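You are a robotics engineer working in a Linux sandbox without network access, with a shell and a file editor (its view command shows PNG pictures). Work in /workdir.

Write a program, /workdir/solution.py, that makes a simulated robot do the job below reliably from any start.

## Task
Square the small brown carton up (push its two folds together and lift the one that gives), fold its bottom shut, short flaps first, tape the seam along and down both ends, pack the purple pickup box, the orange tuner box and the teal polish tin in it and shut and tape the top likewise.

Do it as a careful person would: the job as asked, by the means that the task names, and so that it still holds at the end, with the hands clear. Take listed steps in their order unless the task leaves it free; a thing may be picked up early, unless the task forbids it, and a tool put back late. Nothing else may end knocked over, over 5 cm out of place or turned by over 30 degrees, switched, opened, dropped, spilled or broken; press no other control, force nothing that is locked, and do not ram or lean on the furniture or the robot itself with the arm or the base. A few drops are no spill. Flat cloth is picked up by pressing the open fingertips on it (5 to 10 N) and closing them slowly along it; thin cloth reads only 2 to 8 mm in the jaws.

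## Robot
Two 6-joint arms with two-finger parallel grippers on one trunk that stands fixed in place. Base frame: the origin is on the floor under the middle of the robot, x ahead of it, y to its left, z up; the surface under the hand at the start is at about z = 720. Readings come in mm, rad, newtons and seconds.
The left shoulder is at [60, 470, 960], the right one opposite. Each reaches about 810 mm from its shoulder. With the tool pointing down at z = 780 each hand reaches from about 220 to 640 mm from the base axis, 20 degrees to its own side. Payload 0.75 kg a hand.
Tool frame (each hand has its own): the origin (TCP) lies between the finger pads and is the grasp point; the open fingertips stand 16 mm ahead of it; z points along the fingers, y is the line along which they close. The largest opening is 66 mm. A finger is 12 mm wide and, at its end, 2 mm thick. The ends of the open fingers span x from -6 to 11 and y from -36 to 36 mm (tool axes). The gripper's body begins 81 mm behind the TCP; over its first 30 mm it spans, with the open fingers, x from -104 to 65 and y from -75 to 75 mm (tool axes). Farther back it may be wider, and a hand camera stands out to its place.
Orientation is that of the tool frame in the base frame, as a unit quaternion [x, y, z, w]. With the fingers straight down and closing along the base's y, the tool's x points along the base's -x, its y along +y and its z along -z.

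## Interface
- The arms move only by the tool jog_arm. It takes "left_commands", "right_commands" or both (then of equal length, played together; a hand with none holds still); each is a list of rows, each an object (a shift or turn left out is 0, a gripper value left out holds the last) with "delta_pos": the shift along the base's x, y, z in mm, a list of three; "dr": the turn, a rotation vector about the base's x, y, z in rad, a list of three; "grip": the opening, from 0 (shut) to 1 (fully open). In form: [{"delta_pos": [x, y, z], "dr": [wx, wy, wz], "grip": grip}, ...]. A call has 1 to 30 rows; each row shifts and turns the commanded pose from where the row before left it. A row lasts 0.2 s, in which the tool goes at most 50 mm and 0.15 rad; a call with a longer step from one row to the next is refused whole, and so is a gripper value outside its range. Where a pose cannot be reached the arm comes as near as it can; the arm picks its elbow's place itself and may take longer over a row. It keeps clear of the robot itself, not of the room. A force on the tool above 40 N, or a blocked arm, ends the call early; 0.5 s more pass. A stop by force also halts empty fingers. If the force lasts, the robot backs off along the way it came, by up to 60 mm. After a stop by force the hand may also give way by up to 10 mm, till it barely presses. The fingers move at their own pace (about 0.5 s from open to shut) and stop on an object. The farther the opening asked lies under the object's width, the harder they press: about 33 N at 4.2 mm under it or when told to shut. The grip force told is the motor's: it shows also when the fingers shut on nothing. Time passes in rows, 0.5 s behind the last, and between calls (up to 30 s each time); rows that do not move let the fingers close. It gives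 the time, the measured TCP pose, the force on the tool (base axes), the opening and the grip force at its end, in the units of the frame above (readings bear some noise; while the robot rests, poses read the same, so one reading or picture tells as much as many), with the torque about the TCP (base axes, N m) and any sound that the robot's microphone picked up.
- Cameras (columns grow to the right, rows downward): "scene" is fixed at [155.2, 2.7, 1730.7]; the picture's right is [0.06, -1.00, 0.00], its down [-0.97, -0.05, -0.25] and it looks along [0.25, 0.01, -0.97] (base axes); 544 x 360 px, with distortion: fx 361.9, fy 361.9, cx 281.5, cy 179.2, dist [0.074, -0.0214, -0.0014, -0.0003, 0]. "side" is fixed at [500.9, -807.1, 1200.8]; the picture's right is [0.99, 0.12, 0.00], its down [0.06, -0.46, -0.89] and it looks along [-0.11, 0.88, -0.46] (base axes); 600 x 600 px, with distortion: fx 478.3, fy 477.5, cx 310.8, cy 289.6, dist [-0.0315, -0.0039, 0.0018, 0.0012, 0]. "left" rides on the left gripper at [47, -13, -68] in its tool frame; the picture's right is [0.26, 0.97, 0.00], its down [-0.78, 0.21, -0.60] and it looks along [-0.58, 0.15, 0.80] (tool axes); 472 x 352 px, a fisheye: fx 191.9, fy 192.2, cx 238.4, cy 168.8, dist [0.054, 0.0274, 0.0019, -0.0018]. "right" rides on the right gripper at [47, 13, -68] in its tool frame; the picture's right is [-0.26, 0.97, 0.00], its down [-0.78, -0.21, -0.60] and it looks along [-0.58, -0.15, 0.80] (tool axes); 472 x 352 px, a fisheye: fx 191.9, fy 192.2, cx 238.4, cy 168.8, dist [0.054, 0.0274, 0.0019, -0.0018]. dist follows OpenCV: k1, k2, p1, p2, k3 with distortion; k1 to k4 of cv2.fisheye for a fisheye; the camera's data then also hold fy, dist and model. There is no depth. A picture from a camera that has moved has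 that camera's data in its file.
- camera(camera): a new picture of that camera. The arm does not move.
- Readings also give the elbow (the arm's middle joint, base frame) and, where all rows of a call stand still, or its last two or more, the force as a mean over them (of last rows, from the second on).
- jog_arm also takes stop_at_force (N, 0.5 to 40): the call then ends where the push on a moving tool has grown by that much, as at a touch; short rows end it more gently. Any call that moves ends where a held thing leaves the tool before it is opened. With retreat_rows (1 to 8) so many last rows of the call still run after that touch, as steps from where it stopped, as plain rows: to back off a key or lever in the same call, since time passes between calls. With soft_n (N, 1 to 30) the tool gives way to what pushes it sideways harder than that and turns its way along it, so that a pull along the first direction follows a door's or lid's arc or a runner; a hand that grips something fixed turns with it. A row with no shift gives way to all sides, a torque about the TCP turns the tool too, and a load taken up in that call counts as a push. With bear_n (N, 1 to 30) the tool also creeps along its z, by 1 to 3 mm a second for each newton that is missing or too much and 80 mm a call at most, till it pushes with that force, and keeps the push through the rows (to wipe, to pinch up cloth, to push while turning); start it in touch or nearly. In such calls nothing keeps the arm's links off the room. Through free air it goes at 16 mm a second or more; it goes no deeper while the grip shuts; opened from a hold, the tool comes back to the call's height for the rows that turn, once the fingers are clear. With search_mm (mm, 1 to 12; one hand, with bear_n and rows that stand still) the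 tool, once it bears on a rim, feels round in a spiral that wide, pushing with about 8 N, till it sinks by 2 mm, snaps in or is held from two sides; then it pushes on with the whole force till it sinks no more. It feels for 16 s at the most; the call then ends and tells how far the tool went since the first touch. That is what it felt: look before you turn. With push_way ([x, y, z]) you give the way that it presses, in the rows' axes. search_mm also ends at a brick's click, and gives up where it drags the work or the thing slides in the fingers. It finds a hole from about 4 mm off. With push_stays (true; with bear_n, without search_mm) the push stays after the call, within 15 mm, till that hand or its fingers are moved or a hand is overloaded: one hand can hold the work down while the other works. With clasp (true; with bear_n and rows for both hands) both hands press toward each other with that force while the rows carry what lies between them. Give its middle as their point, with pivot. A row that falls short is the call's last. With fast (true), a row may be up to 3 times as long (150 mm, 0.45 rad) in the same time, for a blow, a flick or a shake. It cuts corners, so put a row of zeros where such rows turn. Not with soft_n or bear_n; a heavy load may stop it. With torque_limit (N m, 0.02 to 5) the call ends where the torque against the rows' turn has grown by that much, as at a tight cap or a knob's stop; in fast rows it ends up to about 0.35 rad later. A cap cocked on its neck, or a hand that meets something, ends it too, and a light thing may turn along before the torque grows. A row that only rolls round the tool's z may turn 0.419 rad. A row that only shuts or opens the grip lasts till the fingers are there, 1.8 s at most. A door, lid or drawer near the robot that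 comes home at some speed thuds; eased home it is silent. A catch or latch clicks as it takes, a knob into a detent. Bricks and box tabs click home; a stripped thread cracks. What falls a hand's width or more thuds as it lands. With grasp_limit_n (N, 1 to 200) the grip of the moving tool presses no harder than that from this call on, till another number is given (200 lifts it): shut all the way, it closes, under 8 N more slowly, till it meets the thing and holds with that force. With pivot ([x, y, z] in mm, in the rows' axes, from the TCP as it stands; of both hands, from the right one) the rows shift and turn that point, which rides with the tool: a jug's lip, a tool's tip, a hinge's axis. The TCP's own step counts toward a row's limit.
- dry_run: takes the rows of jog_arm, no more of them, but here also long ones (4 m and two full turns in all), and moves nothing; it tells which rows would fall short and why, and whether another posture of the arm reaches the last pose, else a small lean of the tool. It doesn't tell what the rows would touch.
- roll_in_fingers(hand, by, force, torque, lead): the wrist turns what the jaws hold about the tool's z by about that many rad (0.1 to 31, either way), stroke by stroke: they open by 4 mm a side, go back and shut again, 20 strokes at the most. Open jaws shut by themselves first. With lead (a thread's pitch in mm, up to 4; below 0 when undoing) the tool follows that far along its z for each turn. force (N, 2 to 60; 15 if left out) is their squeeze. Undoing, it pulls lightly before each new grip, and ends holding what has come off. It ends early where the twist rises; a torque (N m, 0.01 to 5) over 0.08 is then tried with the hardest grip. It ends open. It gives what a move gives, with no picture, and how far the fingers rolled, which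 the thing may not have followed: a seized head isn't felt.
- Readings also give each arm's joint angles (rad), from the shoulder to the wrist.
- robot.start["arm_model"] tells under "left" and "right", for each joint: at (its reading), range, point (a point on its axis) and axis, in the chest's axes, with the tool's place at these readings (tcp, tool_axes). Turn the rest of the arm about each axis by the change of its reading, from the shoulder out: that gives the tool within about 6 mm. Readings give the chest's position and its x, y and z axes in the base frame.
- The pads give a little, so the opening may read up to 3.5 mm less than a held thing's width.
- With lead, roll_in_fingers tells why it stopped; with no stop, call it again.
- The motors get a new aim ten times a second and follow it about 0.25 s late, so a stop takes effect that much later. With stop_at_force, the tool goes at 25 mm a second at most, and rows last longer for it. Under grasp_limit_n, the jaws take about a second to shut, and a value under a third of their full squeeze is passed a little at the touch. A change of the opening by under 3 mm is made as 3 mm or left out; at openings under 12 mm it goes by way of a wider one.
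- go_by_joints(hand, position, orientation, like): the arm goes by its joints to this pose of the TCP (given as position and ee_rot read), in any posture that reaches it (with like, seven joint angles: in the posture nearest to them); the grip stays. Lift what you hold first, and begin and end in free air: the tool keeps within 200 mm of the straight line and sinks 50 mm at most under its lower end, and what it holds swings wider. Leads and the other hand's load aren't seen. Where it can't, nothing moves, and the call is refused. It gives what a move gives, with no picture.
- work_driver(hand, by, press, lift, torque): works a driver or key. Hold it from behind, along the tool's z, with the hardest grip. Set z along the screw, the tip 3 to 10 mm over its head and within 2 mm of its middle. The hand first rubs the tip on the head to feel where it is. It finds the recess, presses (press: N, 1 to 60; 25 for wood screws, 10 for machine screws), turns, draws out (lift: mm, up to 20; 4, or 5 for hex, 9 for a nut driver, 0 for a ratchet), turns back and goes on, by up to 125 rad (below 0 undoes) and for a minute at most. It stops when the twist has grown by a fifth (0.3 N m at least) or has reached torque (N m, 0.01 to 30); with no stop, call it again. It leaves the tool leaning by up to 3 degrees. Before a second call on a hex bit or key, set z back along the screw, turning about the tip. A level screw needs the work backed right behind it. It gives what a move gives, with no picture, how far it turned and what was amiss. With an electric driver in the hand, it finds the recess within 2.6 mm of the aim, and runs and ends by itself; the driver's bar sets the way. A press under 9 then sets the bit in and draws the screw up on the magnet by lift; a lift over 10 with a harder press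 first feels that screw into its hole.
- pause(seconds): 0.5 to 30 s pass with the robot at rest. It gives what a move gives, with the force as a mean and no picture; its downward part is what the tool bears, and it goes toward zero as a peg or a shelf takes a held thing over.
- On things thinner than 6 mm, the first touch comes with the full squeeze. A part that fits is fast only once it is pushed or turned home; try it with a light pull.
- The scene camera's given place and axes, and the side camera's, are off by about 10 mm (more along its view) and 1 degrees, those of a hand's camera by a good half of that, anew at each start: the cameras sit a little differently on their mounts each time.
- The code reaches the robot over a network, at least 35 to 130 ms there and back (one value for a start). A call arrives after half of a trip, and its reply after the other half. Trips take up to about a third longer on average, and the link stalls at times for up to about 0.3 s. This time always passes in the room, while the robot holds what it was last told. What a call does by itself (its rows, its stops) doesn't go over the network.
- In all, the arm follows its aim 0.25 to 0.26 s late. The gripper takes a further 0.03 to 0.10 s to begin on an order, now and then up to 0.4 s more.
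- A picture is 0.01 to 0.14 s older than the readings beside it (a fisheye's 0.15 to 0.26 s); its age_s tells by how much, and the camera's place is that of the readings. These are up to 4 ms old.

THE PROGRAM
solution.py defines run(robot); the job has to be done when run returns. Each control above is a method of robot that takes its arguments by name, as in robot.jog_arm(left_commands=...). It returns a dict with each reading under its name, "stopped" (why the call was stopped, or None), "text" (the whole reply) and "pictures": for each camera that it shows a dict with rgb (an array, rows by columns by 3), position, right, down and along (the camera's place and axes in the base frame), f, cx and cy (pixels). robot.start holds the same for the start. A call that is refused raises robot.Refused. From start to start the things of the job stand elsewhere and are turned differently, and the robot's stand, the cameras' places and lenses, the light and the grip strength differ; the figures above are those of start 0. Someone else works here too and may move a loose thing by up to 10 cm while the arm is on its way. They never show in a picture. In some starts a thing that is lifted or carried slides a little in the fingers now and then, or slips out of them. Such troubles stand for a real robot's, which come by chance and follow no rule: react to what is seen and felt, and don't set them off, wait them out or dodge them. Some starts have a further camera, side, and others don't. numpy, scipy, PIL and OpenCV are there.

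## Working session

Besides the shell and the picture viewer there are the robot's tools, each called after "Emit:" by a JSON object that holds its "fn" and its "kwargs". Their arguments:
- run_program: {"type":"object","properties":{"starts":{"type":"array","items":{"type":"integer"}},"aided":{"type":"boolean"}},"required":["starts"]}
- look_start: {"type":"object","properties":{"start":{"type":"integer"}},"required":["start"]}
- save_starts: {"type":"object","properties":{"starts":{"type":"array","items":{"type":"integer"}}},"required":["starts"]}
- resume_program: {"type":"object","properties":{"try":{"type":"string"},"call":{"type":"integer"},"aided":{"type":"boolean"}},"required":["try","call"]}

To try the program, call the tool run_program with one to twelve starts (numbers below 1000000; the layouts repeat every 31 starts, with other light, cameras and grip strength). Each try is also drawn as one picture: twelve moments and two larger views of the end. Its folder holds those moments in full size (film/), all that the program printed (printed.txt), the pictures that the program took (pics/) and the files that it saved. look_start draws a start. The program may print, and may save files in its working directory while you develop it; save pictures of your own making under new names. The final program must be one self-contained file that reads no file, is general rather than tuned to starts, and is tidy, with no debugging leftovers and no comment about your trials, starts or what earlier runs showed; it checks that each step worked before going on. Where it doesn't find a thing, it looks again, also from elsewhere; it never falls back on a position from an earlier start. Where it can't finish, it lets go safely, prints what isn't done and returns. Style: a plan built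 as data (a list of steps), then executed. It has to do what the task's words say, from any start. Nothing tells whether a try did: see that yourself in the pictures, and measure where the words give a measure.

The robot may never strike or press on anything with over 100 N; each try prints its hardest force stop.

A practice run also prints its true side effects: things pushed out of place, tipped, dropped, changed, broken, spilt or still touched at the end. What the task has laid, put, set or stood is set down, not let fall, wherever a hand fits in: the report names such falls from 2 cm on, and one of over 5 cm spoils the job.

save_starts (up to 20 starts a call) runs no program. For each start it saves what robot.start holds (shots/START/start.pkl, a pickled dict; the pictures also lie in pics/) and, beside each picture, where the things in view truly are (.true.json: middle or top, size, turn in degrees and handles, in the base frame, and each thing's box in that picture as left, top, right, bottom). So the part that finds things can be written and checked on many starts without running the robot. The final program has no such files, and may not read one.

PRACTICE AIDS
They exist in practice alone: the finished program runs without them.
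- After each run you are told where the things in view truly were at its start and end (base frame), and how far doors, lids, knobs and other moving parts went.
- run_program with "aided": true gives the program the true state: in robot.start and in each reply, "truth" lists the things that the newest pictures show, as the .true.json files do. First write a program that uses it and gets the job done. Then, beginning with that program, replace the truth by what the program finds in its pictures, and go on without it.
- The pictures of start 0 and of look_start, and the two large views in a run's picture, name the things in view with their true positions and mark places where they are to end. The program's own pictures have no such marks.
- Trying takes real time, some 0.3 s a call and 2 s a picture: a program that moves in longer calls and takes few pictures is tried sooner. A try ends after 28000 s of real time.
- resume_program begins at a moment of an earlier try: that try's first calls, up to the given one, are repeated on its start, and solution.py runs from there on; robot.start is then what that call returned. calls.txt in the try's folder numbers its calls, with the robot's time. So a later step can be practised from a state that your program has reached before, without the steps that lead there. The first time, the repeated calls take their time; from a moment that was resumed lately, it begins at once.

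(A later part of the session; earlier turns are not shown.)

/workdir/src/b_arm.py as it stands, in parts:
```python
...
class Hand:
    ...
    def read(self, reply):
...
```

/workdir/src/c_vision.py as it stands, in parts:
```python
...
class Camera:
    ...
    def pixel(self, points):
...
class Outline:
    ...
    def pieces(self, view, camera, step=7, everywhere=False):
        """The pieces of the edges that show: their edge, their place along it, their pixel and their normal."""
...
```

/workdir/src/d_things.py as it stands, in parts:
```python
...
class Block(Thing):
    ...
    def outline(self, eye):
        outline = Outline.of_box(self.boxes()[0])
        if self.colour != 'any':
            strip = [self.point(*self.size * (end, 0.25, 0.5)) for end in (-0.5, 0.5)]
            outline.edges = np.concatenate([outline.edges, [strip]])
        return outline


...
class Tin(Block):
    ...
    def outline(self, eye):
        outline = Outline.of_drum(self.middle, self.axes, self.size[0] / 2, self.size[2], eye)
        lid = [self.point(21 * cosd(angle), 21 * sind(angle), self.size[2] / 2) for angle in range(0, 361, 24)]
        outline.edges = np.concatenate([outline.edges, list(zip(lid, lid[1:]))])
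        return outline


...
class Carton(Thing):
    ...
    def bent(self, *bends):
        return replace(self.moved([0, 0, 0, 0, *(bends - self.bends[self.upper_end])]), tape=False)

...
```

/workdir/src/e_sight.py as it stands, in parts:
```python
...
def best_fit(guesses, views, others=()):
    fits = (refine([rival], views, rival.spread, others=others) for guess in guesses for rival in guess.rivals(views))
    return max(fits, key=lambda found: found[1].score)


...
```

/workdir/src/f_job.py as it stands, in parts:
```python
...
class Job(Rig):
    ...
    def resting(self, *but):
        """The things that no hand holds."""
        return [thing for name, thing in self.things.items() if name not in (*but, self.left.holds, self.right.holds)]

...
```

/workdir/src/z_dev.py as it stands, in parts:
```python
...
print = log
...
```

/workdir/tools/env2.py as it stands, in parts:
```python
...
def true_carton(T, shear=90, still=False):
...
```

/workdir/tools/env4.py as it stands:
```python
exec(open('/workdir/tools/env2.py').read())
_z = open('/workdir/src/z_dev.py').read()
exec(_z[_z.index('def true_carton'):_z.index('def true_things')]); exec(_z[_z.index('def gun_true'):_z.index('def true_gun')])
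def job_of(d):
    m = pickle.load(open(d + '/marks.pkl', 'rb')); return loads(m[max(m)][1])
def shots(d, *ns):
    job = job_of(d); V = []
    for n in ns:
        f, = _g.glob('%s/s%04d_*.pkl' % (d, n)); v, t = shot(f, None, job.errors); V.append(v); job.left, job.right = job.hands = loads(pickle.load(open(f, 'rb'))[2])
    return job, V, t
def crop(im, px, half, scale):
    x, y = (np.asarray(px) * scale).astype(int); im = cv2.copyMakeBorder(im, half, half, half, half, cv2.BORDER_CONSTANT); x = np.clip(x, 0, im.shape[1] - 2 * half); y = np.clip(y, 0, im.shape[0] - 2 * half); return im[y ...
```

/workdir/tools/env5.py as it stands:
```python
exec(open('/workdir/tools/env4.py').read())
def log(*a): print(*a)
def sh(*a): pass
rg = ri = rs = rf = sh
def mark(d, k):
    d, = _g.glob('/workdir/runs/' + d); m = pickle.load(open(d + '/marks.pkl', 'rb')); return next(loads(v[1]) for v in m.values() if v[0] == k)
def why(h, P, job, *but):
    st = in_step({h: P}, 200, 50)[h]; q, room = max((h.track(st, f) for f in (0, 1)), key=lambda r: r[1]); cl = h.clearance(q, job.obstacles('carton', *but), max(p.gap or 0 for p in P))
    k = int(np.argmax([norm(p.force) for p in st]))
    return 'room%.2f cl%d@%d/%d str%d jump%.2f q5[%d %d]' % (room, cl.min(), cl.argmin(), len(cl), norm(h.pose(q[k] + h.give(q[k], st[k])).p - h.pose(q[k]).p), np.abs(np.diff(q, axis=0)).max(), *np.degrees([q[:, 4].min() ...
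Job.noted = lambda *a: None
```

```bash
cd /workdir; cat src/z_dev.py
```

```text
# ===== development harness =====
import builtins, glob, io, os, pickle, time, traceback
np.set_printoptions(precision=1, suppress=True, linewidth=200)
def log(*a):
    t = ' '.join(str(np.round(x, 1)) if isinstance(x, (float, np.floating)) else str(x) for x in a)
    t = re.sub(r'\s+', ' ', t).replace('[ ', '[').replace(' ]', ']'); t = re.sub(r'\.([\] ])', r'\1', t).replace('-0 ', '0 ').replace('-0]', '0]')
    with open('log.txt', 'a') as f: builtins.print(SPY.n, t, file=f)
print = log
class _P(pickle.Pickler):
    def persistent_id(s, o):
        if isinstance(o, Spy): return 'robot'
        if isinstance(o, type) and globals().get(o.__name__) is o: return o.__name__
class _U(pickle.Unpickler):
    def persistent_load(s, i): return globals().get('SPY') if i == 'robot' else globals()[i]
def dumps(o): f = io.BytesIO(); _P(f).dump(o); return f.getvalue()
def loads(b): return _U(io.BytesIO(b)).load()
class Spy:
    def __init__(s, robot): s.r, s.n, s.truth, s.start, s.Refused, s.job, s.shots = robot, 0, {}, robot.start, robot.Refused, None, []; s.take(robot.start)
    def take(s, r):
        for t in r.get('truth') or []:
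            k = t['name'].replace('small brown ', ''); old = s.truth.get(k)
            if old and 'centre' in t and not k.startswith(('carton', 'red')) and norm(vec(*t['centre']) - old['centre']) > 12 and not any(h.holds for h in s.job.hands): s.moved = getattr(s, 'moved', []) + [(s.n, k)]
            s.truth[k] = dict(t, n=s.n)
    def __getattr__(s, name):
        if name not in ('jog_arm', 'camera', 'pause', 'go_by_joints'): raise AttributeError(name)
        def call(**k):
            try: r = getattr(s.r, name)(**k)
            except s.Refused as e: s.n += 1; log('  REFUSED', name, str(e)[:150]); raise
            s.n += 1; s.take(r)
            extra = [l for l in r['text'].split('\n') if l and not l.startswith(('clock', 'left_', 'right_', 'chest', 'left joints', 'right joints', 'stops so far', 'stopped in'))]
            if name != 'camera' and (extra or r['stopped'] and 'as was asked' not in r['stopped']): log('  !', (r['stopped'] or '')[:110], ' '.join(extra)[:160])
            if name == 'camera' and s.job:
                pickle.dump((r['pictures'][k['camera']], s.truth, dumps(s.job.hands)), open('s%04d_%s.pkl' % (s.n, k['camera']), 'wb'))
            return r
        return call
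NAMES = {'carton': 'carton', 'board': 'order board', 'purple box': 'purple pickup box', 'orange box': 'orange tuner box', 'tin': 'teal polish tin', 'gun': 'red tape gun'}
def true_carton(T, shear=90, still=False):
    ALL = T
    T = {k[7:]: t for k, t in T.items() if k.startswith('carton ') and 'pivot' in t}
    n = max(t.get('n', 0) for t in T.values()); T = {k: t for k, t in T.items() if t.get('n', 0) == n or still}
    th = [180 - t['now'] if k == 'back wall' else t['now'] for k, t in T.items() if k.endswith('wall')]
    m = Carton(vec(0, 0, 0), np.eye(3), th[0] if th else shear, np.zeros((2, 4))); A, B = [], []; g = m.slant; o = np.cross(g, Z)
    for k, t in T.items():
        w = k.split()
        if w[1] == 'wall': p, ax = m.at(*{'right': (1, -1), 'back': (1, 1), 'left': (-1, 1)}[w[0]]), Z
        else:
            e = 1 if w[1] == 'bottom' else -1; m.bends[(e + 1) // 2, ['front', 'right', 'back', 'left'].index(w[0])] = t['now']
            p, ax = {'front': (m.at(0, -1, e * 50.5) - Y * 1.7, -X), 'back': (m.at(0, 1, e * 50.5) + Y * 1.7, X), 'right': (m.at(1, 0, e * 47) + o * 1.7, -g), 'left': (m.at(-1, 0, e * 47) - o * 1.7, g)}[w[0]]; ax = ax * e
        A += [p - ax * 30, p + ax * 30]; B += [vec(*t['pivot']) - vec(*t['axis']) * 30, vec(*t['pivot']) + vec(*t['axis']) * 30]
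    A, B = np.array(A), np.array(B)
    if np.linalg.svd(A - A.mean(0))[1][1] < 10: return true_carton(ALL, shear, True) if not still else m
    R = Rotation.align_vectors(B - B.mean(0), A - A.mean(0))[0].as_matrix()
    if abs(R[2, 2]) > 0.7 and R[:, 0] @ heading(-55) < 0: return Carton(B.mean(0) - R @ A.mean(0), R * (-1, -1, 1), m.shear, np.roll(m.bends, 2, 1))
    return Carton(B.mean(0) - R @ A.mean(0), R, m.shear, m.bends)
def true_things(t):
    out = {'carton': true_carton(t, still=True)}
    for k, o in {**goods(), 'board': Block(vec(0, 0, TABLE + 4.5), np.eye(3), vec(150, 290, 9), 'any'), 'gun': Gun(vec(0, 0, TABLE + 29), np.eye(3))}.items():
        if NAMES[k] in t: out[k] = o.placed(vec(*t[NAMES[k]]['centre']), t[NAMES[k]]['yaw'])
    return out

def gauge(job, p=None):
    if not hasattr(job, 'shift0'):
        T = true_things(SPY.truth); ks = [k for k in ('carton', 'board') if k in T]; job.shift0 = np.mean([(job.things[k].middle - T[k].middle) * (1, 1, 0) for k in ks[:1]], 0)
    return job.shift0
def truth_of(job, name):
    if name == 'carton': t = true_carton(SPY.truth, job.carton.shear)
    else:
        T = SPY.truth[NAMES[name]]; t = job.things[name].placed(vec(*T['centre']), T['yaw']); t.middle[2] = T['centre'][2]; t.tilt = T['tilt']
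    t.middle = t.middle + getattr(job, 'shift0', 0); return t
def told(c):
    tip = np.degrees(np.arccos(np.abs(c.axes[2]).max()))
    return 'C%s d%.0f%s th%.0f%s' % (c.middle.round().astype(int), c.yaw, ' tip%.0f' % tip if tip > 1.5 else '', c.shear, ''.join(' %s%s' % (n, b.round().astype(int)) for n, b in zip('TB', c.bends) if np.abs(b).max() > 2.5 and b.min() < 87))
def sh(job, tag='', *hands):
    log(tag, *['%s e%s f%s%s' % (h.name[0], (h.at.p - h.goal.p).round(), h.force.round(), ' o%.0f' % h.gap if h.gap < 65 else '') for h in hands], told(truth_of(job, 'carton')) if SPY.truth and 'carton' in job.things else '')
def rs(job, tag):
    if not SPY.truth: return
    c = truth_of(job, 'carton'); way = unit(at_height(job.carton.axes[:, 0], 0)); F = np.array([way, Z]); o = []
    P = [c.at(a, b) for a in (-1, 1) for b in (-1, 1)]; pair = max((P[0], P[3]), (P[1], P[2]), key=lambda p: norm(p[0] - p[1]) * (1 if c.shear < 90 else -1)); pair = sorted(pair, key=lambda p: p @ way)
    for h, p in zip(job.hands, pair): o += [h.name[0], 'tip%s e%s f%s' % ((F @ (h.at.point(TIP_HIGH) - p)).round(), (F @ h.miss).round(), (F @ h.force).round())]
    log(tag, *o, 'z', np.sort([p[2] - TABLE for p in P])[:2].round(), 'near %.0f' % (pair[0][2] - TABLE), 'th%.0f' % c.shear, 'x%.0f' % (job.left.miss @ np.cross(Z, way)))
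def gun_true(t, guess):
    from scipy.optimize import least_squares
    c = vec(*t['centre']); hv = vec(*t['handles'][0]) - c
    def res(r):
        R = guess @ rotation(r); u = R[:, 0]
        return np.r_[R @ vec(-93.8, -18.2, 0) - hv, np.degrees(np.arccos(np.clip(R[2, 2], -1, 1))) - t['tilt'], 2 * np.hypot(u[0], u[1]) * wrap(azimuth(u) - t['yaw']), (np.abs(R[2]) @ vec(307, 125, 58) - np.diff(t['foot_top_z'])) / 2, r / 100]
    return Gun(c, guess @ rotation(least_squares(res, np.zeros(3)).x))
def true_gun(job):
    h = job.right; g = gun_true(SPY.truth['red tape gun'], (h.held.carried(h.at) if h.held else job.things.get('gun', job.gun_home)).axes); return replace(g, middle=g.middle + job.shift0)
def rg(job, tag):
    if not SPY.truth: return log(tag)
    h = job.right; g = true_gun(job); c = truth_of(job, 'carton'); T = -at_height(c.axes[:, 0], 0); F = np.array([T, np.cross(T, Z), Z]); r = F @ (g.point(*Gun.ROLLER) - c.middle - Z * 52.3); G = g.within(h.at)
    e = turn_between(held_gun(PITCH).axes, G.axes) @ G.axes
    log(re.sub(r'\.\d+|,', '', str(tag)), 'R%s L%.0f t%.0f y%.0f' % (r.round(), np.degrees(np.arctan2(-g.axes[:, 0] @ T, -g.axes[2, 0])), np.degrees(g.axes[2, 2]), np.degrees(g.axes[:, 2] @ T)), 'in', (G.point(*Gun.GRIP) @ G.axes).round(), e.round(), 'e%s f%s o%.0f' % ((F @ h.miss).round(), (F @ h.force).round(), h.gap), 'C%s d%.0f' % (c.middle[:2].round(), c.yaw), c.bends[c.upper_end, ::2].round() if c.bends[c.upper_end, ::2].min() < 88 else '')
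def rf(job, tag):
    if not SPY.truth: return log(tag)
    t, h, g = SPY.truth['red tape gun'], job.right, job.things['gun']
    log(tag, np.r_[g.middle[:2], g.yaw, g.axes[2, 1:] * 10].round() if tag == 'found' else 'p%s e%s f%s o%.0f' % (h.at.p.round(), h.miss.round(), h.force.round(), h.gap), 'T', vec(*t['centre'], t['yaw'], t['tilt']), 'H', vec(*t['handles'][0]), '' if t['n'] >= SPY.n - 3 else 'old')
def ri(job, tag, h, name):
    if not SPY.truth: return log(tag)
    t = SPY.truth[NAMES[name]]; c = truth_of(job, 'carton'); m = vec(*t['centre']) + job.shift0; F = turn(Z, c.yaw)
    log(tag, h.name[0], 'e%s f%s o%.0f' % (h.miss.round(), h.force.round(), h.gap), 'in', (h.at.R.T @ (m - h.at.p)).round(), 'C', ((m - c.middle) @ F).round()[:2], 'z', t['foot_top_z'], 'tilt', t['tilt'], 'dy%.0f' % wrap(t['yaw'] - azimuth(h.at.R[:, 1]) + 90, 180), 'C%s d%.0f' % (c.middle[:2].round(), c.yaw), '' if t['n'] == SPY.n else 'old')
def noted(job, name, found, result):
    if not SPY.truth or name != 'carton' and NAMES[name] not in SPY.truth: return log('  look', name, 'm%.2f n%d' % (result.match, result.count), told(found) if name == 'carton' else found.middle.round())
    if not hasattr(job, 'shift0'): return
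    if name == 'gun' and job.right.held:
        t = true_gun(job); return log('  look gun m%.2f n%d' % (result.match, result.count), 'roller err', ((found.point(*Gun.ROLLER) - t.point(*Gun.ROLLER)) @ t.axes).round(), (turn_between(t.axes, found.axes) @ t.axes).round())
    t = truth_of(job, name); e = np.r_[(found.middle - t.middle)[:2], 0 if name == 'tin' else wrap(found.yaw - t.yaw, 180)]
    log('  look', name[:6], 'm%.2f n%d' % (result.match, result.count), 'err', e.round(), *(('th%.0f' % (found.shear - t.shear), '' if t.lying else (found.bends - t.bends)[t.upper_end].round(), told(t)) if name == 'carton' else ()))
Job.noted = noted
def noted_trouble(job, e):
    log('TROUBLE', '' if isinstance(e, Trouble) else 'CRASH ' + repr(e), [(f.name, f.lineno) for f in traceback.extract_tb(e.__traceback__)[1:5]], getattr(SPY, 'moved', '')); job.views(*job.hands); sh(job, '', *job.hands)
Job.noted_trouble = noted_trouble
def run(robot):
    global SPY
    SPY = Spy(robot); job = SPY.job = Job(SPY); first = 0; marks = {}
    for f in glob.glob('/workdir/runs/%s/marks.pkl' % globals().get('RESUME', 'none')):
        for n, (k, blob, truth) in pickle.load(open(f, 'rb')).items():
            old = loads(blob)
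            if abs(old.reply['clock'] - robot.start['clock']) < 3 and all(norm(h.reading.p - g.reading.p) < 1 for h, g in zip(old.hands, job.hands)) and n:
                SPY.n, first, SPY.job, SPY.truth = n, k, old, {**truth, **{k: dict(t, n=n) for k, t in SPY.truth.items()}}; marks = {m: v for m, v in pickle.load(open(f, 'rb')).items() if m <= n}; log('resumed', f, k)
    job = SPY.job
    try:
        for k, (what, do, *arguments) in list(enumerate(PLAN))[first:globals().get('LAST')]:
            job.reply = {key: v for key, v in job.reply.items() if key != 'pictures'}; marks[SPY.n] = (k, dumps(job), dict(SPY.truth)); pickle.dump(marks, open('marks.pkl', 'wb'))
            t0 = time.process_time(); log('==', k, what, 't%d' % job.reply['clock'])
            if not globals().get('RETRY'): do(job, *arguments)
            elif not attempt(job, what, do, *arguments): raise Trouble('gave up')
            if k == 0 and SPY.truth:
                T = true_things(SPY.truth); gauge(job); log('  gauge', job.shift0, *[n[0] + str(np.r_[(t.middle - T[n].middle - job.shift0)[:2], 0 if n == 'tin' else wrap(t.yaw - T[n].yaw, 180)].round()) for n, t in job.things.items() if n in T])
        job.reply = {key: v for key, v in job.reply.items() if key != 'pictures'}; marks[SPY.n] = (k + 1, dumps(job), dict(SPY.truth)); pickle.dump(marks, open('marks.pkl', 'wb'))
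        log('== end t%d cpu%d' % (job.reply['clock'], time.process_time()), getattr(SPY, 'moved', ''))
    except Exception as e:
        log('FAILED', repr(e) if isinstance(e, Trouble) else traceback.format_exc()[-500:], [(f.name, f.lineno) for f in traceback.extract_tb(e.__traceback__)[2:5]], getattr(SPY, 'moved', '')); job.views(*job.hands); sh(job, '', *job.hands)
```

```bash
cd /workdir; cat tools/env2.py | head -40; cat > tools/t_sf.py <<'E'
exec(open('/workdir/tools/env5.py').read())
d='/workdir/runs/093_start110'
job,V,t=shots(d,277,278)
c=true_carton(t,still=True); c.middle+=job.shift0
print(c.bends, c.middle, c.yaw)
ims=[]
for b in (65,29):
    g=c.bent(-2,64,0,b); (f,),r=best_fit([g],V,job.resting('carton','board')); print(b,f.bends[1].round(),r.score,r.match,r.count)
    for v in V:
        im=cv2.resize((v.rgb).astype(np.uint8),None,fx=4,fy=4,interpolation=cv2.INTER_CUBIC)
        raw=im.copy()
        o=f.outline(v.camera.place); which,share,px,nm=o.pieces(v,v.camera,3)
        for p in px: cv2.circle(im,tuple(((p+0.5)*4).astype(int)),1,(0,255,0),-1)
        if b==65: ims.append(crop(raw,v.camera.pixel(f.middle),260,4))
        ims.append(crop(im,v.camera.pixel(f.middle),260,4))
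cv2.imwrite('/workdir/view/m.png',np.vstack([np.hstack([ims[0],ims[1],ims[4]]),np.hstack([ims[2],ims[3],ims[5]])])[...,::-1])
E
python3 tools/t_sf.py
```

```text
import glob as _g, json, pickle, os, sys, time
for _f in sorted(_g.glob('/workdir/src/[a-y]_*.py')): exec(compile(open(_f).read(), _f, 'exec'), globals())
np.set_printoptions(precision=1, suppress=True, linewidth=200)
def start(s): return pickle.load(open(f'/workdir/shots/{s}/start.pkl', 'rb'))
def truth0(s):
    t = {}
    for c in ['scene', 'side', 'left', 'right']:
        for th in json.load(open(f'/workdir/shots/{s}/pics/000_{c}.true.json'))['things']: t[th['name'].replace('small brown ', '')] = th
    return t
def draw(view, cam, outline, scale=2, im=None, colour=(0, 255, 255)):
    if im is None: im = cv2.resize(view.rgb, None, fx=scale, fy=scale, interpolation=cv2.INTER_CUBIC)
    _, _, px, n = outline.pieces(view, cam, 5)
    for p in (px + 0.5) * scale - 0.5: cv2.circle(im, (int(p[0] * 16), int(p[1] * 16)), 14, colour, -1, cv2.LINE_AA, 4)
    return im
def sheet(ims, cols, path='/workdir/view/m.png'):
    h = max(i.shape[0] for i in ims); w = max(i.shape[1] for i in ims); o = np.zeros((h * -(-len(ims) // cols), w * cols, 3), np.uint8)
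    for k, i in enumerate(ims): o[k // cols * h:k // cols * h + i.shape[0], k % cols * w:k % cols * w + i.shape[1]] = i
    cv2.imwrite(path, o[..., ::-1])
def label(im, t): im = np.ascontiguousarray(im); cv2.putText(im, str(t), (3, 13), 0, 0.45, (255, 255, 0)); return im
NAMES = {'carton': 'carton', 'board': 'order board', 'purple box': 'purple pickup box', 'orange box': 'orange tuner box', 'tin': 'teal polish tin', 'gun': 'red tape gun'}
def true_carton(T, shear=90, still=False):
    T = {k[7:]: t for k, t in T.items() if k.startswith('carton ') and 'pivot' in t}
    n = max(t.get('n', 0) for t in T.values()); T = {k: t for k, t in T.items() if t.get('n', 0) == n or still}
    th = [180 - t['now'] if k == 'back wall' else t['now'] for k, t in T.items() if k.endswith('wall')]
    m = Carton(vec(0, 0, 0), np.eye(3), th[0] if th else shear, np.zeros((2, 4))); A, B = [], []; g = m.slant; o = np.cross(g, Z)
    for k, t in T.items():
        w = k.split()
        if w[1] == 'wall': p, ax = m.at(*{'right': (1, -1), 'back': (1, 1), 'left': (-1, 1)}[w[0]]), Z
        else:
            e = 1 if w[1] == 'bottom' else -1; m.bends[(e + 1) // 2, ['front', 'right', 'back', 'left'].index(w[0])] = t['now']
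            p, ax = {'front': (m.at(0, -1, e * 50.5) - Y * 1.7, -X), 'back': (m.at(0, 1, e * 50.5) + Y * 1.7, X), 'right': (m.at(1, 0, e * 47) + o * 1.7, -g), 'left': (m.at(-1, 0, e * 47) - o * 1.7, g)}[w[0]]; ax = ax * e
        A += [p - ax * 30, p + ax * 30]; B += [vec(*t['pivot']) - vec(*t['axis']) * 30, vec(*t['pivot']) + vec(*t['axis']) * 30]
    A, B = np.array(A), np.array(B); R = Rotation.align_vectors(B - B.mean(0), A - A.mean(0))[0].as_matrix()
    return Carton(B.mean(0) - R @ A.mean(0), R, m.shear, m.bends)
def true_things(t):
    out = {'carton': true_carton(t, still=True)}
    for k, o in {**goods(), 'board': Block(vec(0, 0, TABLE + 4.5), np.eye(3), vec(150, 290, 9), 'any'), 'gun': Gun(vec(0, 0, TABLE + 29), np.eye(3))}.items():
        if NAMES[k] in t: out[k] = o.placed(vec(*t[NAMES[k]]['centre']), t[NAMES[k]]['yaw'])
    return out
import io
[[ 1.5  0.3 -0.2 -0.1]
 [-1.4 64.4  0.  65.2]] [ 384.  -132.2  841.4] -55.326465462952974
65 [-3. 64.  2. 70.] 124.56570667699677 0.6393994627330424 209
29 [-4. 64.  2. 30.] 132.80303507824962 0.663796428201711 210
```

```bash
cd /workdir; cat src/c_vision.py
```

```text
# ---------------------------------------------------------------------------------------------------------------------
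# Vision: cameras, and the fit of outline models to the edges in their pictures
# ---------------------------------------------------------------------------------------------------------------------
@dataclass
class Camera:
    place: np.ndarray
    axes: np.ndarray
    focal: np.ndarray
    centre: np.ndarray
    dist: np.ndarray
    fisheye: bool

    @classmethod
    def of(cls, picture):
        u, _, vt = np.linalg.svd(np.column_stack([picture['right'], picture['down'], picture['along']]))
        return cls(vec(*picture['position']), u @ vt, vec(picture['f'], picture.get('fy', picture['f'])),
                   vec(picture['cx'], picture['cy']), vec(*picture.get('dist', [0] * 5)),
                   picture.get('model') == 'fisheye')

    def moved(self, by, about=None):
        """The camera shifted by the first three values and turned by the last three, about itself or a point."""
        about, turned = self.place if about is None else about, rotation(by[3:6])
        return replace(self, place=about + by[:3] + turned @ (self.place - about), axes=turned @ self.axes)

    def pixel(self, points):
        q, k = (points - self.place) @ self.axes, self.dist
        if self.fisheye:
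            r = norm(q[..., :2]) + 1e-9
            t = np.arctan2(r, q[..., 2])
            d = q[..., :2] * (t * np.polyval([*k[3::-1], 1], np.minimum(t * t, 3)) / r)[..., None]
        else:
            d = q[..., :2] / np.maximum(q[..., 2:], 1e-3)
            x, y = d[..., 0], d[..., 1]
            r2 = np.minimum(x * x + y * y, 2)
            skew = np.stack([2 * k[2] * x * y + k[3] * (r2 + 2 * x * x), k[2] * (r2 + 2 * y * y) + 2 * k[3] * x * y], -1)
            d = d * np.polyval([k[4], k[1], k[0], 1], r2)[..., None] + skew
        return d * self.focal + self.centre

    def ray(self, pixels):
        want = (np.asarray(pixels, float) - self.centre) / self.focal
        d = want.copy()
        for _ in range(25):
            r = norm(d)[..., None] + 1e-9
            q = np.concatenate([d * np.sin(r) / r, np.cos(r)] if self.fisheye else [d, np.ones_like(r)], -1)
            way = unit(q) @ self.axes.T
            d = d + 0.6 * (want - (self.pixel(self.place + way * 100) - self.centre) / self.focal)
        return way

    def on_level(self, pixels, z):
        way = self.ray(pixels)
        return self.place + way * ((z - self.place[2]) / way[..., 2])[..., None]


def sample(image, pixels):
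    """The image's values at pixel positions of any shape; zero outside it."""
    flat = np.clip(pixels, -1e4, 1e4).astype(np.float32).reshape(-1, 2)
    padded = np.resize(flat, (-(-len(flat) // 1024), 1024, 2))
    values = cv2.remap(image, padded, None, cv2.INTER_LINEAR).reshape(-1, *image.shape[2:])
    return values[:len(flat)].reshape(pixels.shape[:-1] + image.shape[2:])


def above(value, level, softness):
    return np.clip((value - level) / softness + 0.5, 0, 1)


class View:
    """A picture with its camera, and which of its pixels are not taken up by the robot."""

    def __init__(self, picture):
        self.given = self.camera = Camera.of(picture)
        self.rgb, self.hand, self.told = picture['rgb'], None, None
        red, green, blue = np.log(cv2.GaussianBlur(self.rgb.astype(np.float32), (0, 0), 0.7) + 6).transpose(2, 0, 1)
        self.tone, self.redness, self.yellowness = (red + green + blue) / 3, red - green, green - blue
        self.marks = np.dstack([self.tone, 2.0 * self.yellowness - 2.4 * self.redness, 0.5 * (red - blue)])
        self.usable = np.zeros(self.tone.shape, np.float32)
        self.usable[3:-3, 3:-3] = 1
        if self.camera.fisheye:
            rows, columns = np.indices(self.tone.shape)
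            self.usable *= np.hypot(columns - self.camera.centre[0], rows - self.camera.centre[1]) < 226

    def leave_out(self, points, margin=3):
        """Ignore the pixels covered by the convex body with these corners."""
        pairs = (points[:, None] + points[None]).reshape(-1, 3) / 2
        ahead = pairs[unit(pairs - self.camera.place) @ self.camera.axes[:, 2] > 0.15]
        if len(ahead):
            hull = cv2.convexHull(np.round(self.camera.pixel(ahead)).astype(np.int32))
            cv2.fillPoly(self.usable, [hull], 0)
            cv2.polylines(self.usable, [hull], True, 0, 2 * margin + 1)

    @cached_property
    def colours(self):
        """How much each pixel is of each named colour, from 0 to 1, judged against the table's own colour."""
        x, y = np.meshgrid(np.arange(220, 590, 8.0), np.arange(-600, 380, 8.0))
        pixels = self.camera.pixel(np.dstack([x, y, np.full_like(x, TABLE)]))
        planes = np.dstack([self.tone, self.redness, self.yellowness])
        seen = sample(planes, pixels)[sample(self.usable, pixels) > 0.99]
        seen = seen if len(seen) > 50 else planes[self.usable > 0]
        tone, redness, yellowness = np.median(seen, axis=0)
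        r, y = (self.redness - redness) / (redness + yellowness), (self.yellowness - yellowness) / (redness + yellowness)
        hue = np.degrees(np.arctan2(self.yellowness, self.redness) - np.percentile(np.arctan2(seen[:, 2], seen[:, 1]), 36))
        maps = {'card': above(hue, 3.8, 4) * above(r + y, -0.45, 0.2) * above(-hue, -25, 5),
                'purple': above(-y, 0.65, 0.3) * above(r, -0.45, 0.2),
                'orange': above(r + y, 0.55, 0.4) * above(y, 0.2, 0.2),
                'red': above(r, 0.55, 0.3) * above(-y, -0.3, 0.3),
                'white': above(-r - y, 0.35, 0.2) * above(self.tone - tone, 0.4, 0.2),
                'grey': above(-r - y, 0.25, 0.3)}
        maps['any'] = np.max(list(maps.values()), axis=0)
        weakest = np.log(self.rgb.min(2) + 6.0)
        maps['pale'] = above(weakest - cv2.GaussianBlur(weakest, (0, 0), 4), 0.08, 0.16)
        return {name: share.astype(np.float32) for name, share in maps.items()}

    def edge_strength(self, pixels, normals, offsets):
        """How much like an edge the picture is, from 0 to 1, at the offsets across each piece of outline."""
        along = normals[..., ::-1] * (1, -1)
        grid = pixels[:, None] + normals[:, None] * offsets[:, None]
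        change = sum(sample(self.marks, grid + (along * a + normals * 0.8)[:, None])
                     - sample(self.marks, grid + (along * a - normals * 0.8)[:, None]) for a in (-3, -1, 1, 3)) / 4
        size = norm(change)
        crest = (size >= np.roll(size, 1, 1)) & (size >= np.roll(size, -1, 1))
        crest[:, 0] = crest[:, -1] = False
        return crest * size ** 2 / (size ** 2 + 0.07 ** 2) * (sample(self.usable, grid) > 0.99)


@dataclass
class Outline:
    """Straight edges that may show in a picture, and the parallelograms that may hide them."""
    edges: np.ndarray
    faces: np.ndarray

    def __add__(self, other):
        return Outline(np.concatenate([self.edges, other.edges]), np.concatenate([self.faces, other.faces]))

    @classmethod
    def of_box(cls, box):
        corners = box.corners()
        return cls(corners[BOX_EDGES], corners[BOX_FACES])

    @classmethod
    def of_rounded(cls, box, eye):
        """A box with rounded edges, which shows only its silhouette; the other edges shrink to nothing."""
        outline, local = cls.of_box(box), (eye - box.middle) @ box.axes
        for k, (i, j) in enumerate(BOX_EDGES):
            facing = (local * CORNERS[i] > box.size / 2)[CORNERS[i] == CORNERS[j]]
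            if facing.sum() != 1:
                outline.edges[k, 1] = outline.edges[k, 0]
        return outline

    @classmethod
    def of_drum(cls, middle, axes, radius, length, eye):
        """A cylinder along the third of the axes, as seen from the eye."""
        local = (eye - middle) @ axes
        graze = np.degrees(np.arccos(min(1, radius / (norm(local[:2]) + 1e-9))))
        angles = azimuth(local) + np.r_[np.arange(0, 360, 22.5), graze, -graze]
        ring = np.column_stack([cosd(angles), sind(angles)]) @ axes[:, :2].T * radius
        low, high = middle + ring - axes[:, 2] * length / 2, middle + ring + axes[:, 2] * length / 2
        i, j = np.arange(16), np.arange(1, 17) % 16
        edges = [np.stack(pair, 1) for pair in ((low[i], low[j]), (high[i], high[j]), (low[16:], high[16:]))]
        caps = [rim[k:16:4] for rim in (low, high) for k in range(4)]
        return cls(np.concatenate(edges), np.concatenate([np.stack([low[i], low[j], high[j], high[i]], 1), caps]))

    def points(self, which, share):
        return self.edges[which, 0] + (self.edges[which, 1] - self.edges[which, 0]) * share[:, None]

    def hides(self, eye, points):
        origin, a, b = self.faces[:, 0], self.faces[:, 1] - self.faces[:, 0], self.faces[:, 3] - self.faces[:, 0]
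        normal, way = np.cross(a, b), points - eye
        reach = ((origin - eye) * normal).sum(1) / (way @ normal.T + 1e-9)
        hit = eye + way[:, None] * reach[..., None] - origin
        area = (normal ** 2).sum(1)
        u, v = (hit * np.cross(b, normal)).sum(2) / area, (hit * np.cross(normal, a)).sum(2) / area
        ahead = (reach > 0) & ((1 - reach) * norm(way)[:, None] > 4)
        return (ahead & (u > 0) & (u < 1) & (v > 0) & (v < 1)).any(1)

    def pieces(self, view, camera, step=7, everywhere=False):
        """The pieces of the edges that show: their edge, their place along it, their pixel and their normal."""
        ends = camera.pixel(self.edges)
        counts = np.clip(np.round(norm(ends[:, 1] - ends[:, 0]) / step), 1, 40).astype(int)
        which = np.repeat(np.arange(len(counts)), counts)
        share = np.concatenate([(np.arange(n) + 0.5) / n for n in counts])
        points = self.points(which, share)
        pixels = camera.pixel(points)
        along = camera.pixel(self.points(which, share + 0.01)) - pixels
        shown = ((sample(view.usable, pixels) > 0.99) | everywhere) & ~self.hides(camera.place, points)
        shown &= norm(along) * 100 / counts[which] > 1.5
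        return which[shown], share[shown], pixels[shown], unit(along[shown, ::-1] * (1, -1))


@dataclass
class Fit:
    values: np.ndarray
    match: float
    count: int
    doubt: np.ndarray
    score: float


def fit(model, guess, spread, blurs=(4, 3, 2, 1.5, 1, 0.8, 0.7), start=None):
    """Move the model's values, known to within the spread, till its outlines lie on edges.

    The model gives a list of (view, camera, outline) for any values. The blurs, in pixels, narrow round by round."""
    guess, spread = np.array(guess, float), np.array(spread, float)
    values, free = np.array(guess if start is None else start, float), np.flatnonzero(spread)
    for blur in blurs:
        nudged = [model(values + np.eye(len(values))[i] * spread[i] * 0.01) for i in free]
        offsets = np.linspace(-1, 1, 4 * int(2.5 * blur + 1) + 1) * int(2.5 * blur + 1)
        normal, pull, found = np.eye(len(free)), (guess - values)[free] / spread[free], [np.zeros(0)]
        for k, (view, camera, outline) in enumerate(model(values)):
            which, share, pixels, normals = outline.pieces(view, camera)
            if not len(which):
                continue
            likely = view.edge_strength(pixels, normals, offsets) * np.exp(-0.5 * (offsets / blur) ** 2)
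            total = likely.sum(1)
            miss = likely @ offsets / (total + 1e-9)
            slope = np.array([((m[k][1].pixel(m[k][2].points(which, share)) - pixels) * normals).sum(1) * 100
                              for m in nudged]).T
            weight = total / (total + 0.25) / (blur ** 2 + 0.5)
            normal, pull = normal + slope.T @ (slope * weight[:, None]), pull + slope.T @ (weight * miss)
            found.append(np.minimum(total, 1))
        values[free] += np.linalg.solve(normal, pull) * spread[free]
    found, doubt = np.concatenate(found), np.zeros(len(values))
    doubt[free] = np.sqrt(np.diag(np.linalg.inv(normal))) * spread[free]
    score = np.log((found + 0.15) / 0.4).sum() - 0.5 * (((values - guess)[free] / spread[free]) ** 2).sum()
    return Fit(values, found.sum() / max(len(found), 1), len(found), doubt, score)


def slab(a, b, length, width):
    """The distance from a rectangle in a thing's top, below zero inside it."""
    return lambda u, v: np.maximum(np.abs(u - a) - length / 2, np.abs(v - b) - width / 2)


def disc(a, b, radius):
    return lambda u, v: np.hypot(u - a, v - b) - radius


def locate(view, paint, z, around, radius, yaws, cell=3.0):
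    """For each yaw: how well and where, at the height z, the patches of colour stand out from what is round them."""
    reach = np.arange(-70, 71) * cell
    u, v = np.meshgrid(reach, reach)
    half = int(max(np.hypot(u, v)[shape(u, v) < 15].max() for _, shape in paint) / cell) + 1
    u, v = np.meshgrid(*[np.arange(-half, half + 1) * cell] * 2)
    x, y = np.meshgrid(*[np.arange(-int(radius / cell) - half, int(radius / cell) + half + 1) * cell] * 2)
    pixels = view.camera.pixel(at_height(around, z) + x[..., None] * X + y[..., None] * Y)
    maps = {name: (sample(view.colours[name], pixels) - 0.15) * sample(view.usable, pixels) for name, _ in paint}
    peaks = []
    for yaw in yaws:
        score = 0
        for name, shape in paint:
            d = shape(u * cosd(yaw) + v * sind(yaw), v * cosd(yaw) - u * sind(yaw))
            inside, ring = d < 0, (d > 2) & (d < 15)
            kernel = (inside / inside.sum() - ring / ring.sum()) / len(paint)
            score = score + cv2.matchTemplate(maps[name], kernel.astype(np.float32), cv2.TM_CCORR)
        row, column = np.unravel_index(score.argmax(), score.shape)
        peaks.append((score[row, column], yaw, at_height(around, z) + vec(x[0, column + half], y[row + half, 0], 0)))
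    return peaks
```

View /workdir/view/m.png

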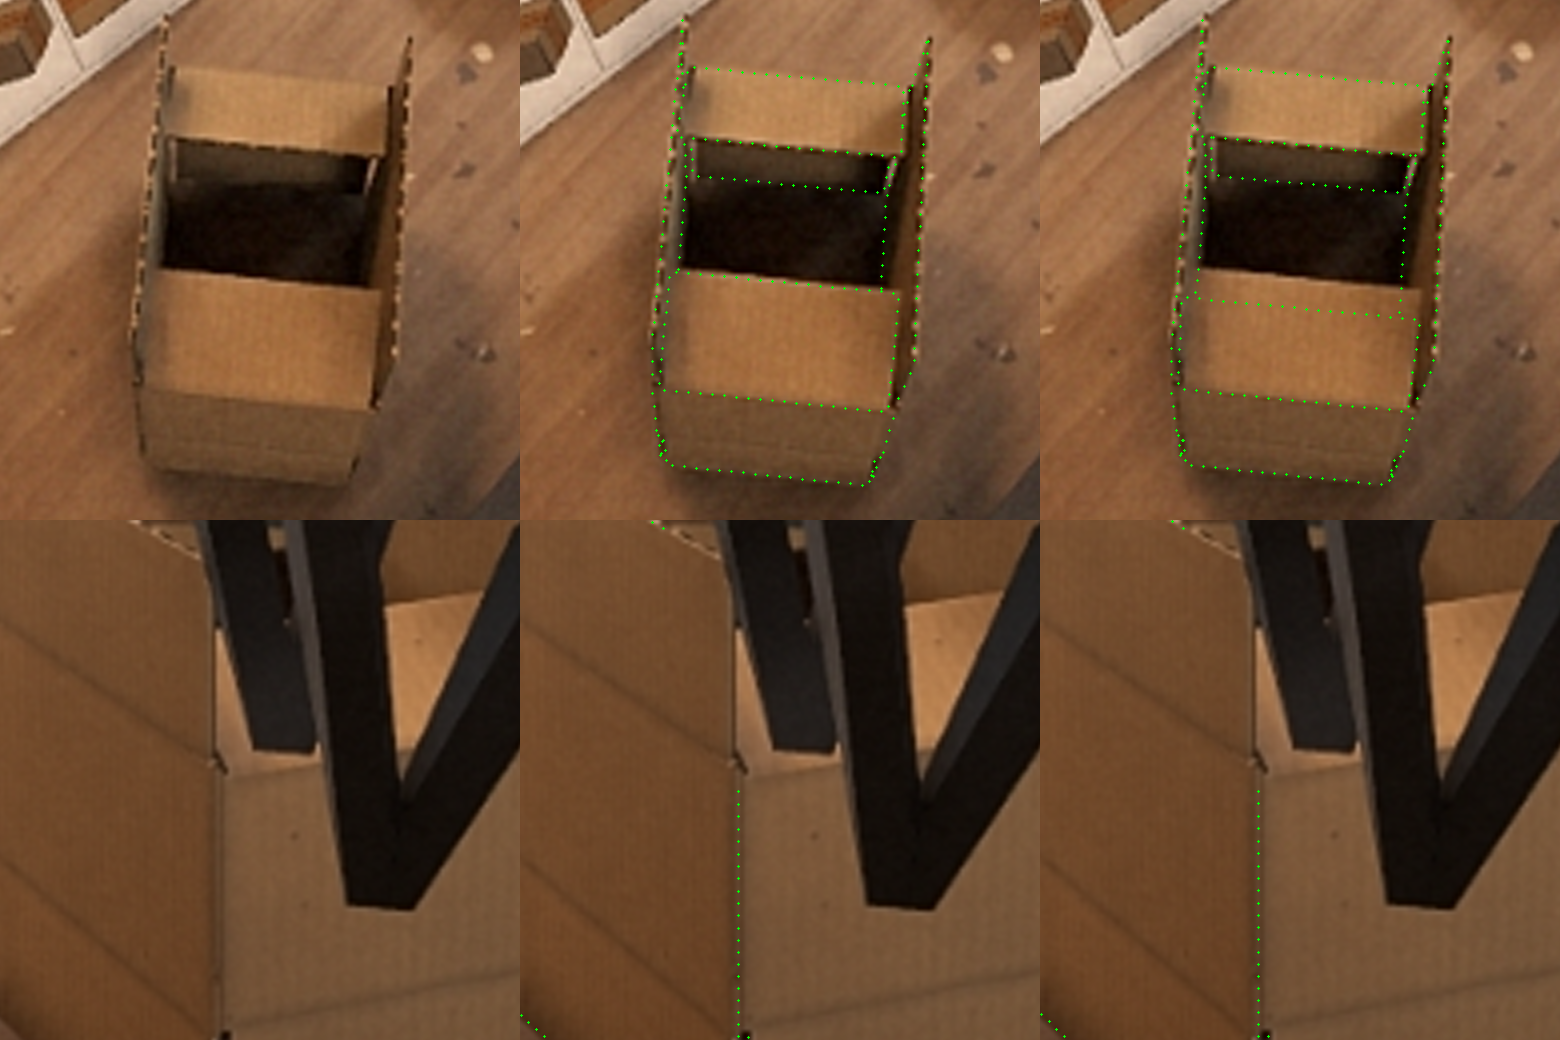

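```bash
cd /workdir; du -sh runs | tail -1; df -h /workdir | tail -1; for n in 080 081 082 083 084 085 086 087 088 089 090 091 092 093; do echo -n "$n:$(ls -d runs/${n}_* 2>/dev/null| wc -l):$(ls runs/${n}_*/s0*pkl 2>/dev/null | wc -l) "; done; echo; awk '$1>=690' runs/093_start116/log.txt | cut -c1-230 | head -60
```

```text
21G	runs
/dev/vda        252G   23G   59G  28% /
080:6:835 081:1:17 082:12:2140 083:12:2427 084:12:2628 085:1:0 086:0:0 087:8:223 088:8:312 089:5:178 090:12:1989 091:2:48 092:12:2964 093:12:2805 
690  look carton m0.73 n110 err [-1 1 0] th0 [0 -3 1 2] C[384 -162 772] d-57 th88
692  stances (0, 54) (0, 54)
696  look carton m0.70 n276 err [-1 1 0] th-1 [0 -2 1 0] C[384 -162 772] d-58 th87
700  l e[-2 -1 -3] f[-4 6 3] o0 r e[2 -2 1] f[7 -4 1] o0 C[384 -162 772] d-58 th87 T[0 29 -2 23]
701  l e[-1 0 -1] f[-3 4 6] o0 r e[3 -6 2] f[2 -2 6] o0 C[384 -162 772] d-58 th87 T[0 68 -2 63]
702  l e[0 2 -5] f[0 1 6] o0 r e[-2 1 0] f[-1 1 5] o0 C[384 -162 772] d-58 th87 T[0 107 -2 110]
708  look carton m0.70 n124 err [1 0 0] th0 [1 1 0 70] C[384 -162 772] d-57 th88 T[0 63 -2 0]
709  look carton m0.72 n124 err [1 0 0] th0 [1 1 0 70] C[384 -162 772] d-58 th88 T[0 63 -2 0]
709 == 12 fold the long top flaps t1367
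715  stances (0, 60) (-8, 48)
719  look carton m0.59 n389 err [1 0 0] th0 [1 -1 0 -3] C[384 -162 772] d-58 th87 T[0 63 -2 64] B[90 90 90 0]
724  l e[1 4 -8] f[-1 5 16] r e[-7 -1 -6] f[0 0 18] C[384 -162 772] d-58 th87 T[0 124 -2 113] B[90 90 90 0]
725  l e[0 1 -2] f[0 -3 13] r e[-3 4 1] f[4 7 12] o65 C[384 -162 772] d-58 th87 T[0 113 -2 102] B[90 90 90 0]
726  l e[-1 -1 1] f[-8 5 23] o64 r e[-2 6 4] f[10 8 15] o64 C[384 -163 772] d-58 th87 T[7 101 2 95] B[90 90 90 0]
727  l e[-2 -2 1] f[-6 0 21] o55 r e[-1 2 2] f[9 7 13] o56 C[384 -165 772] d-59 th87 T[17 92 15 89] B[90 90 90 0]
728  l e[-4 -3 1] f[-5 0 21] o44 r e[1 0 2] f[8 5 15] o44 C[384 -165 772] d-59 th87 T[30 88 28 88] B[90 90 90 0]
729  l e[-5 -4 0] f[-7 4 20] o34 r e[3 -1 0] f[8 4 16] o33 C[384 -165 772] d-59 th87 T[41 88 39 88] B[90 90 90 0]
730  ! stopped in row 2 (left hand): the force on the tool passed its limit at 40 N (the readings are from after the 
730 fold the long top flaps: stopped in row 2 (left hand): the force on the tool passed its limit at 40 N (the readings are from after the stop); the commanded pose is now the measured one
730 TROUBLE [('fold_long_flaps', 1906), ('follow', 1844), ('move', 361), ('send', 356)] [(556, 'purple pickup box'), (682, 'purple pickup box'), (682, 'orange tuner box'), (682, 'teal polish tin')]
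734  l e[-2 -1 1] f[-1 1 4] o23 r e[0 0 0] f[0 0 3] o22 C[384 -166 772] d-59 th87 T[48 88 45 89] B[90 90 90 0]
745  look carton m0.50 n105 err [29 9 1] th1 [90 2 68 90] C[377 -180 772] d-75 th87 T[0 88 22 0]
748  stances (0, 54) (0, 54)
752  look carton m0.21 n249 err [29 9 1] th0 [66 2 68 2] C[377 -180 772] d-75 th87 T[24 88 22 88] B[90 90 90 0]
752 fold the long top flaps: the carton has moved
752 TROUBLE [('fold_long_flaps', 1916), ('take_stance', 1838), ('check', 1391)] [(556, 'purple pickup box'), (682, 'purple pickup box'), (682, 'orange tuner box'), (682, 'teal polish tin'), (737, 'orange tuner box'), (741, 'purple
756  l e[-5 0 -18] f[-1 4 0] o0 r e[-2 0 -12] f[-4 -2 0] o0 C[377 -180 772] d-75 th87 T[24 88 22 88] B[90 90 90 0]
762  look carton m0.49 n105 err [29 9 1] th1 [90 2 68 90] C[377 -180 772] d-75 th87 T[0 88 22 0]
765  stances (0, 54) (0, 54)
769  look carton m0.21 n252 err [29 9 1] th0 [66 2 68 2] C[377 -180 772] d-75 th87 T[24 88 22 88] B[90 90 90 0]
769 fold the long top flaps: the carton has moved
769 TROUBLE [('fold_long_flaps', 1916), ('take_stance', 1838), ('check', 1391)] [(556, 'purple pickup box'), (682, 'purple pickup box'), (682, 'orange tuner box'), (682, 'teal polish tin'), (737, 'orange tuner box'), (741, 'purple
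773  l e[-3 0 -17] f[-2 2 1] o0 r e[-1 0 -12] f[-3 -1 0] o0 C[377 -180 772] d-75 th87 T[24 88 22 88] B[90 90 90 0]
779  look carton m0.49 n105 err [29 9 0] th0 [90 2 68 90] C[377 -180 772] d-75 th87 T[0 88 22 0]
782  stances (0, 54) (0, 54)
786  look carton m0.21 n245 err [28 8 1] th1 [66 2 68 2] C[377 -180 772] d-75 th87 T[24 88 22 88] B[90 90 90 0]
786 fold the long top flaps: the carton has moved
786 TROUBLE [('fold_long_flaps', 1916), ('take_stance', 1838), ('check', 1391)] [(556, 'purple pickup box'), (682, 'purple pickup box'), (682, 'orange tuner box'), (682, 'teal polish tin'), (737, 'orange tuner box'), (741, 'purple
790  l e[-4 0 -16] f[-1 2 1] o0 r e[-2 1 -11] f[-3 -2 0] o0 C[377 -180 772] d-75 th87 T[24 88 22 88] B[90 90 90 0]
795 FAILED Trouble('gave up') [] [(556, 'purple pickup box'), (682, 'purple pickup box'), (682, 'orange tuner box'), (682, 'teal polish tin'), (737, 'orange tuner box'), (741, 'purple pickup box'), (741, 'orange tuner box'), (741,
799  l e[-2 -1 -4] f[2 0 0] r e[-1 0 -3] f[2 -1 1] C[377 -180 772] d-75 th87 T[0 88 22 0]
```

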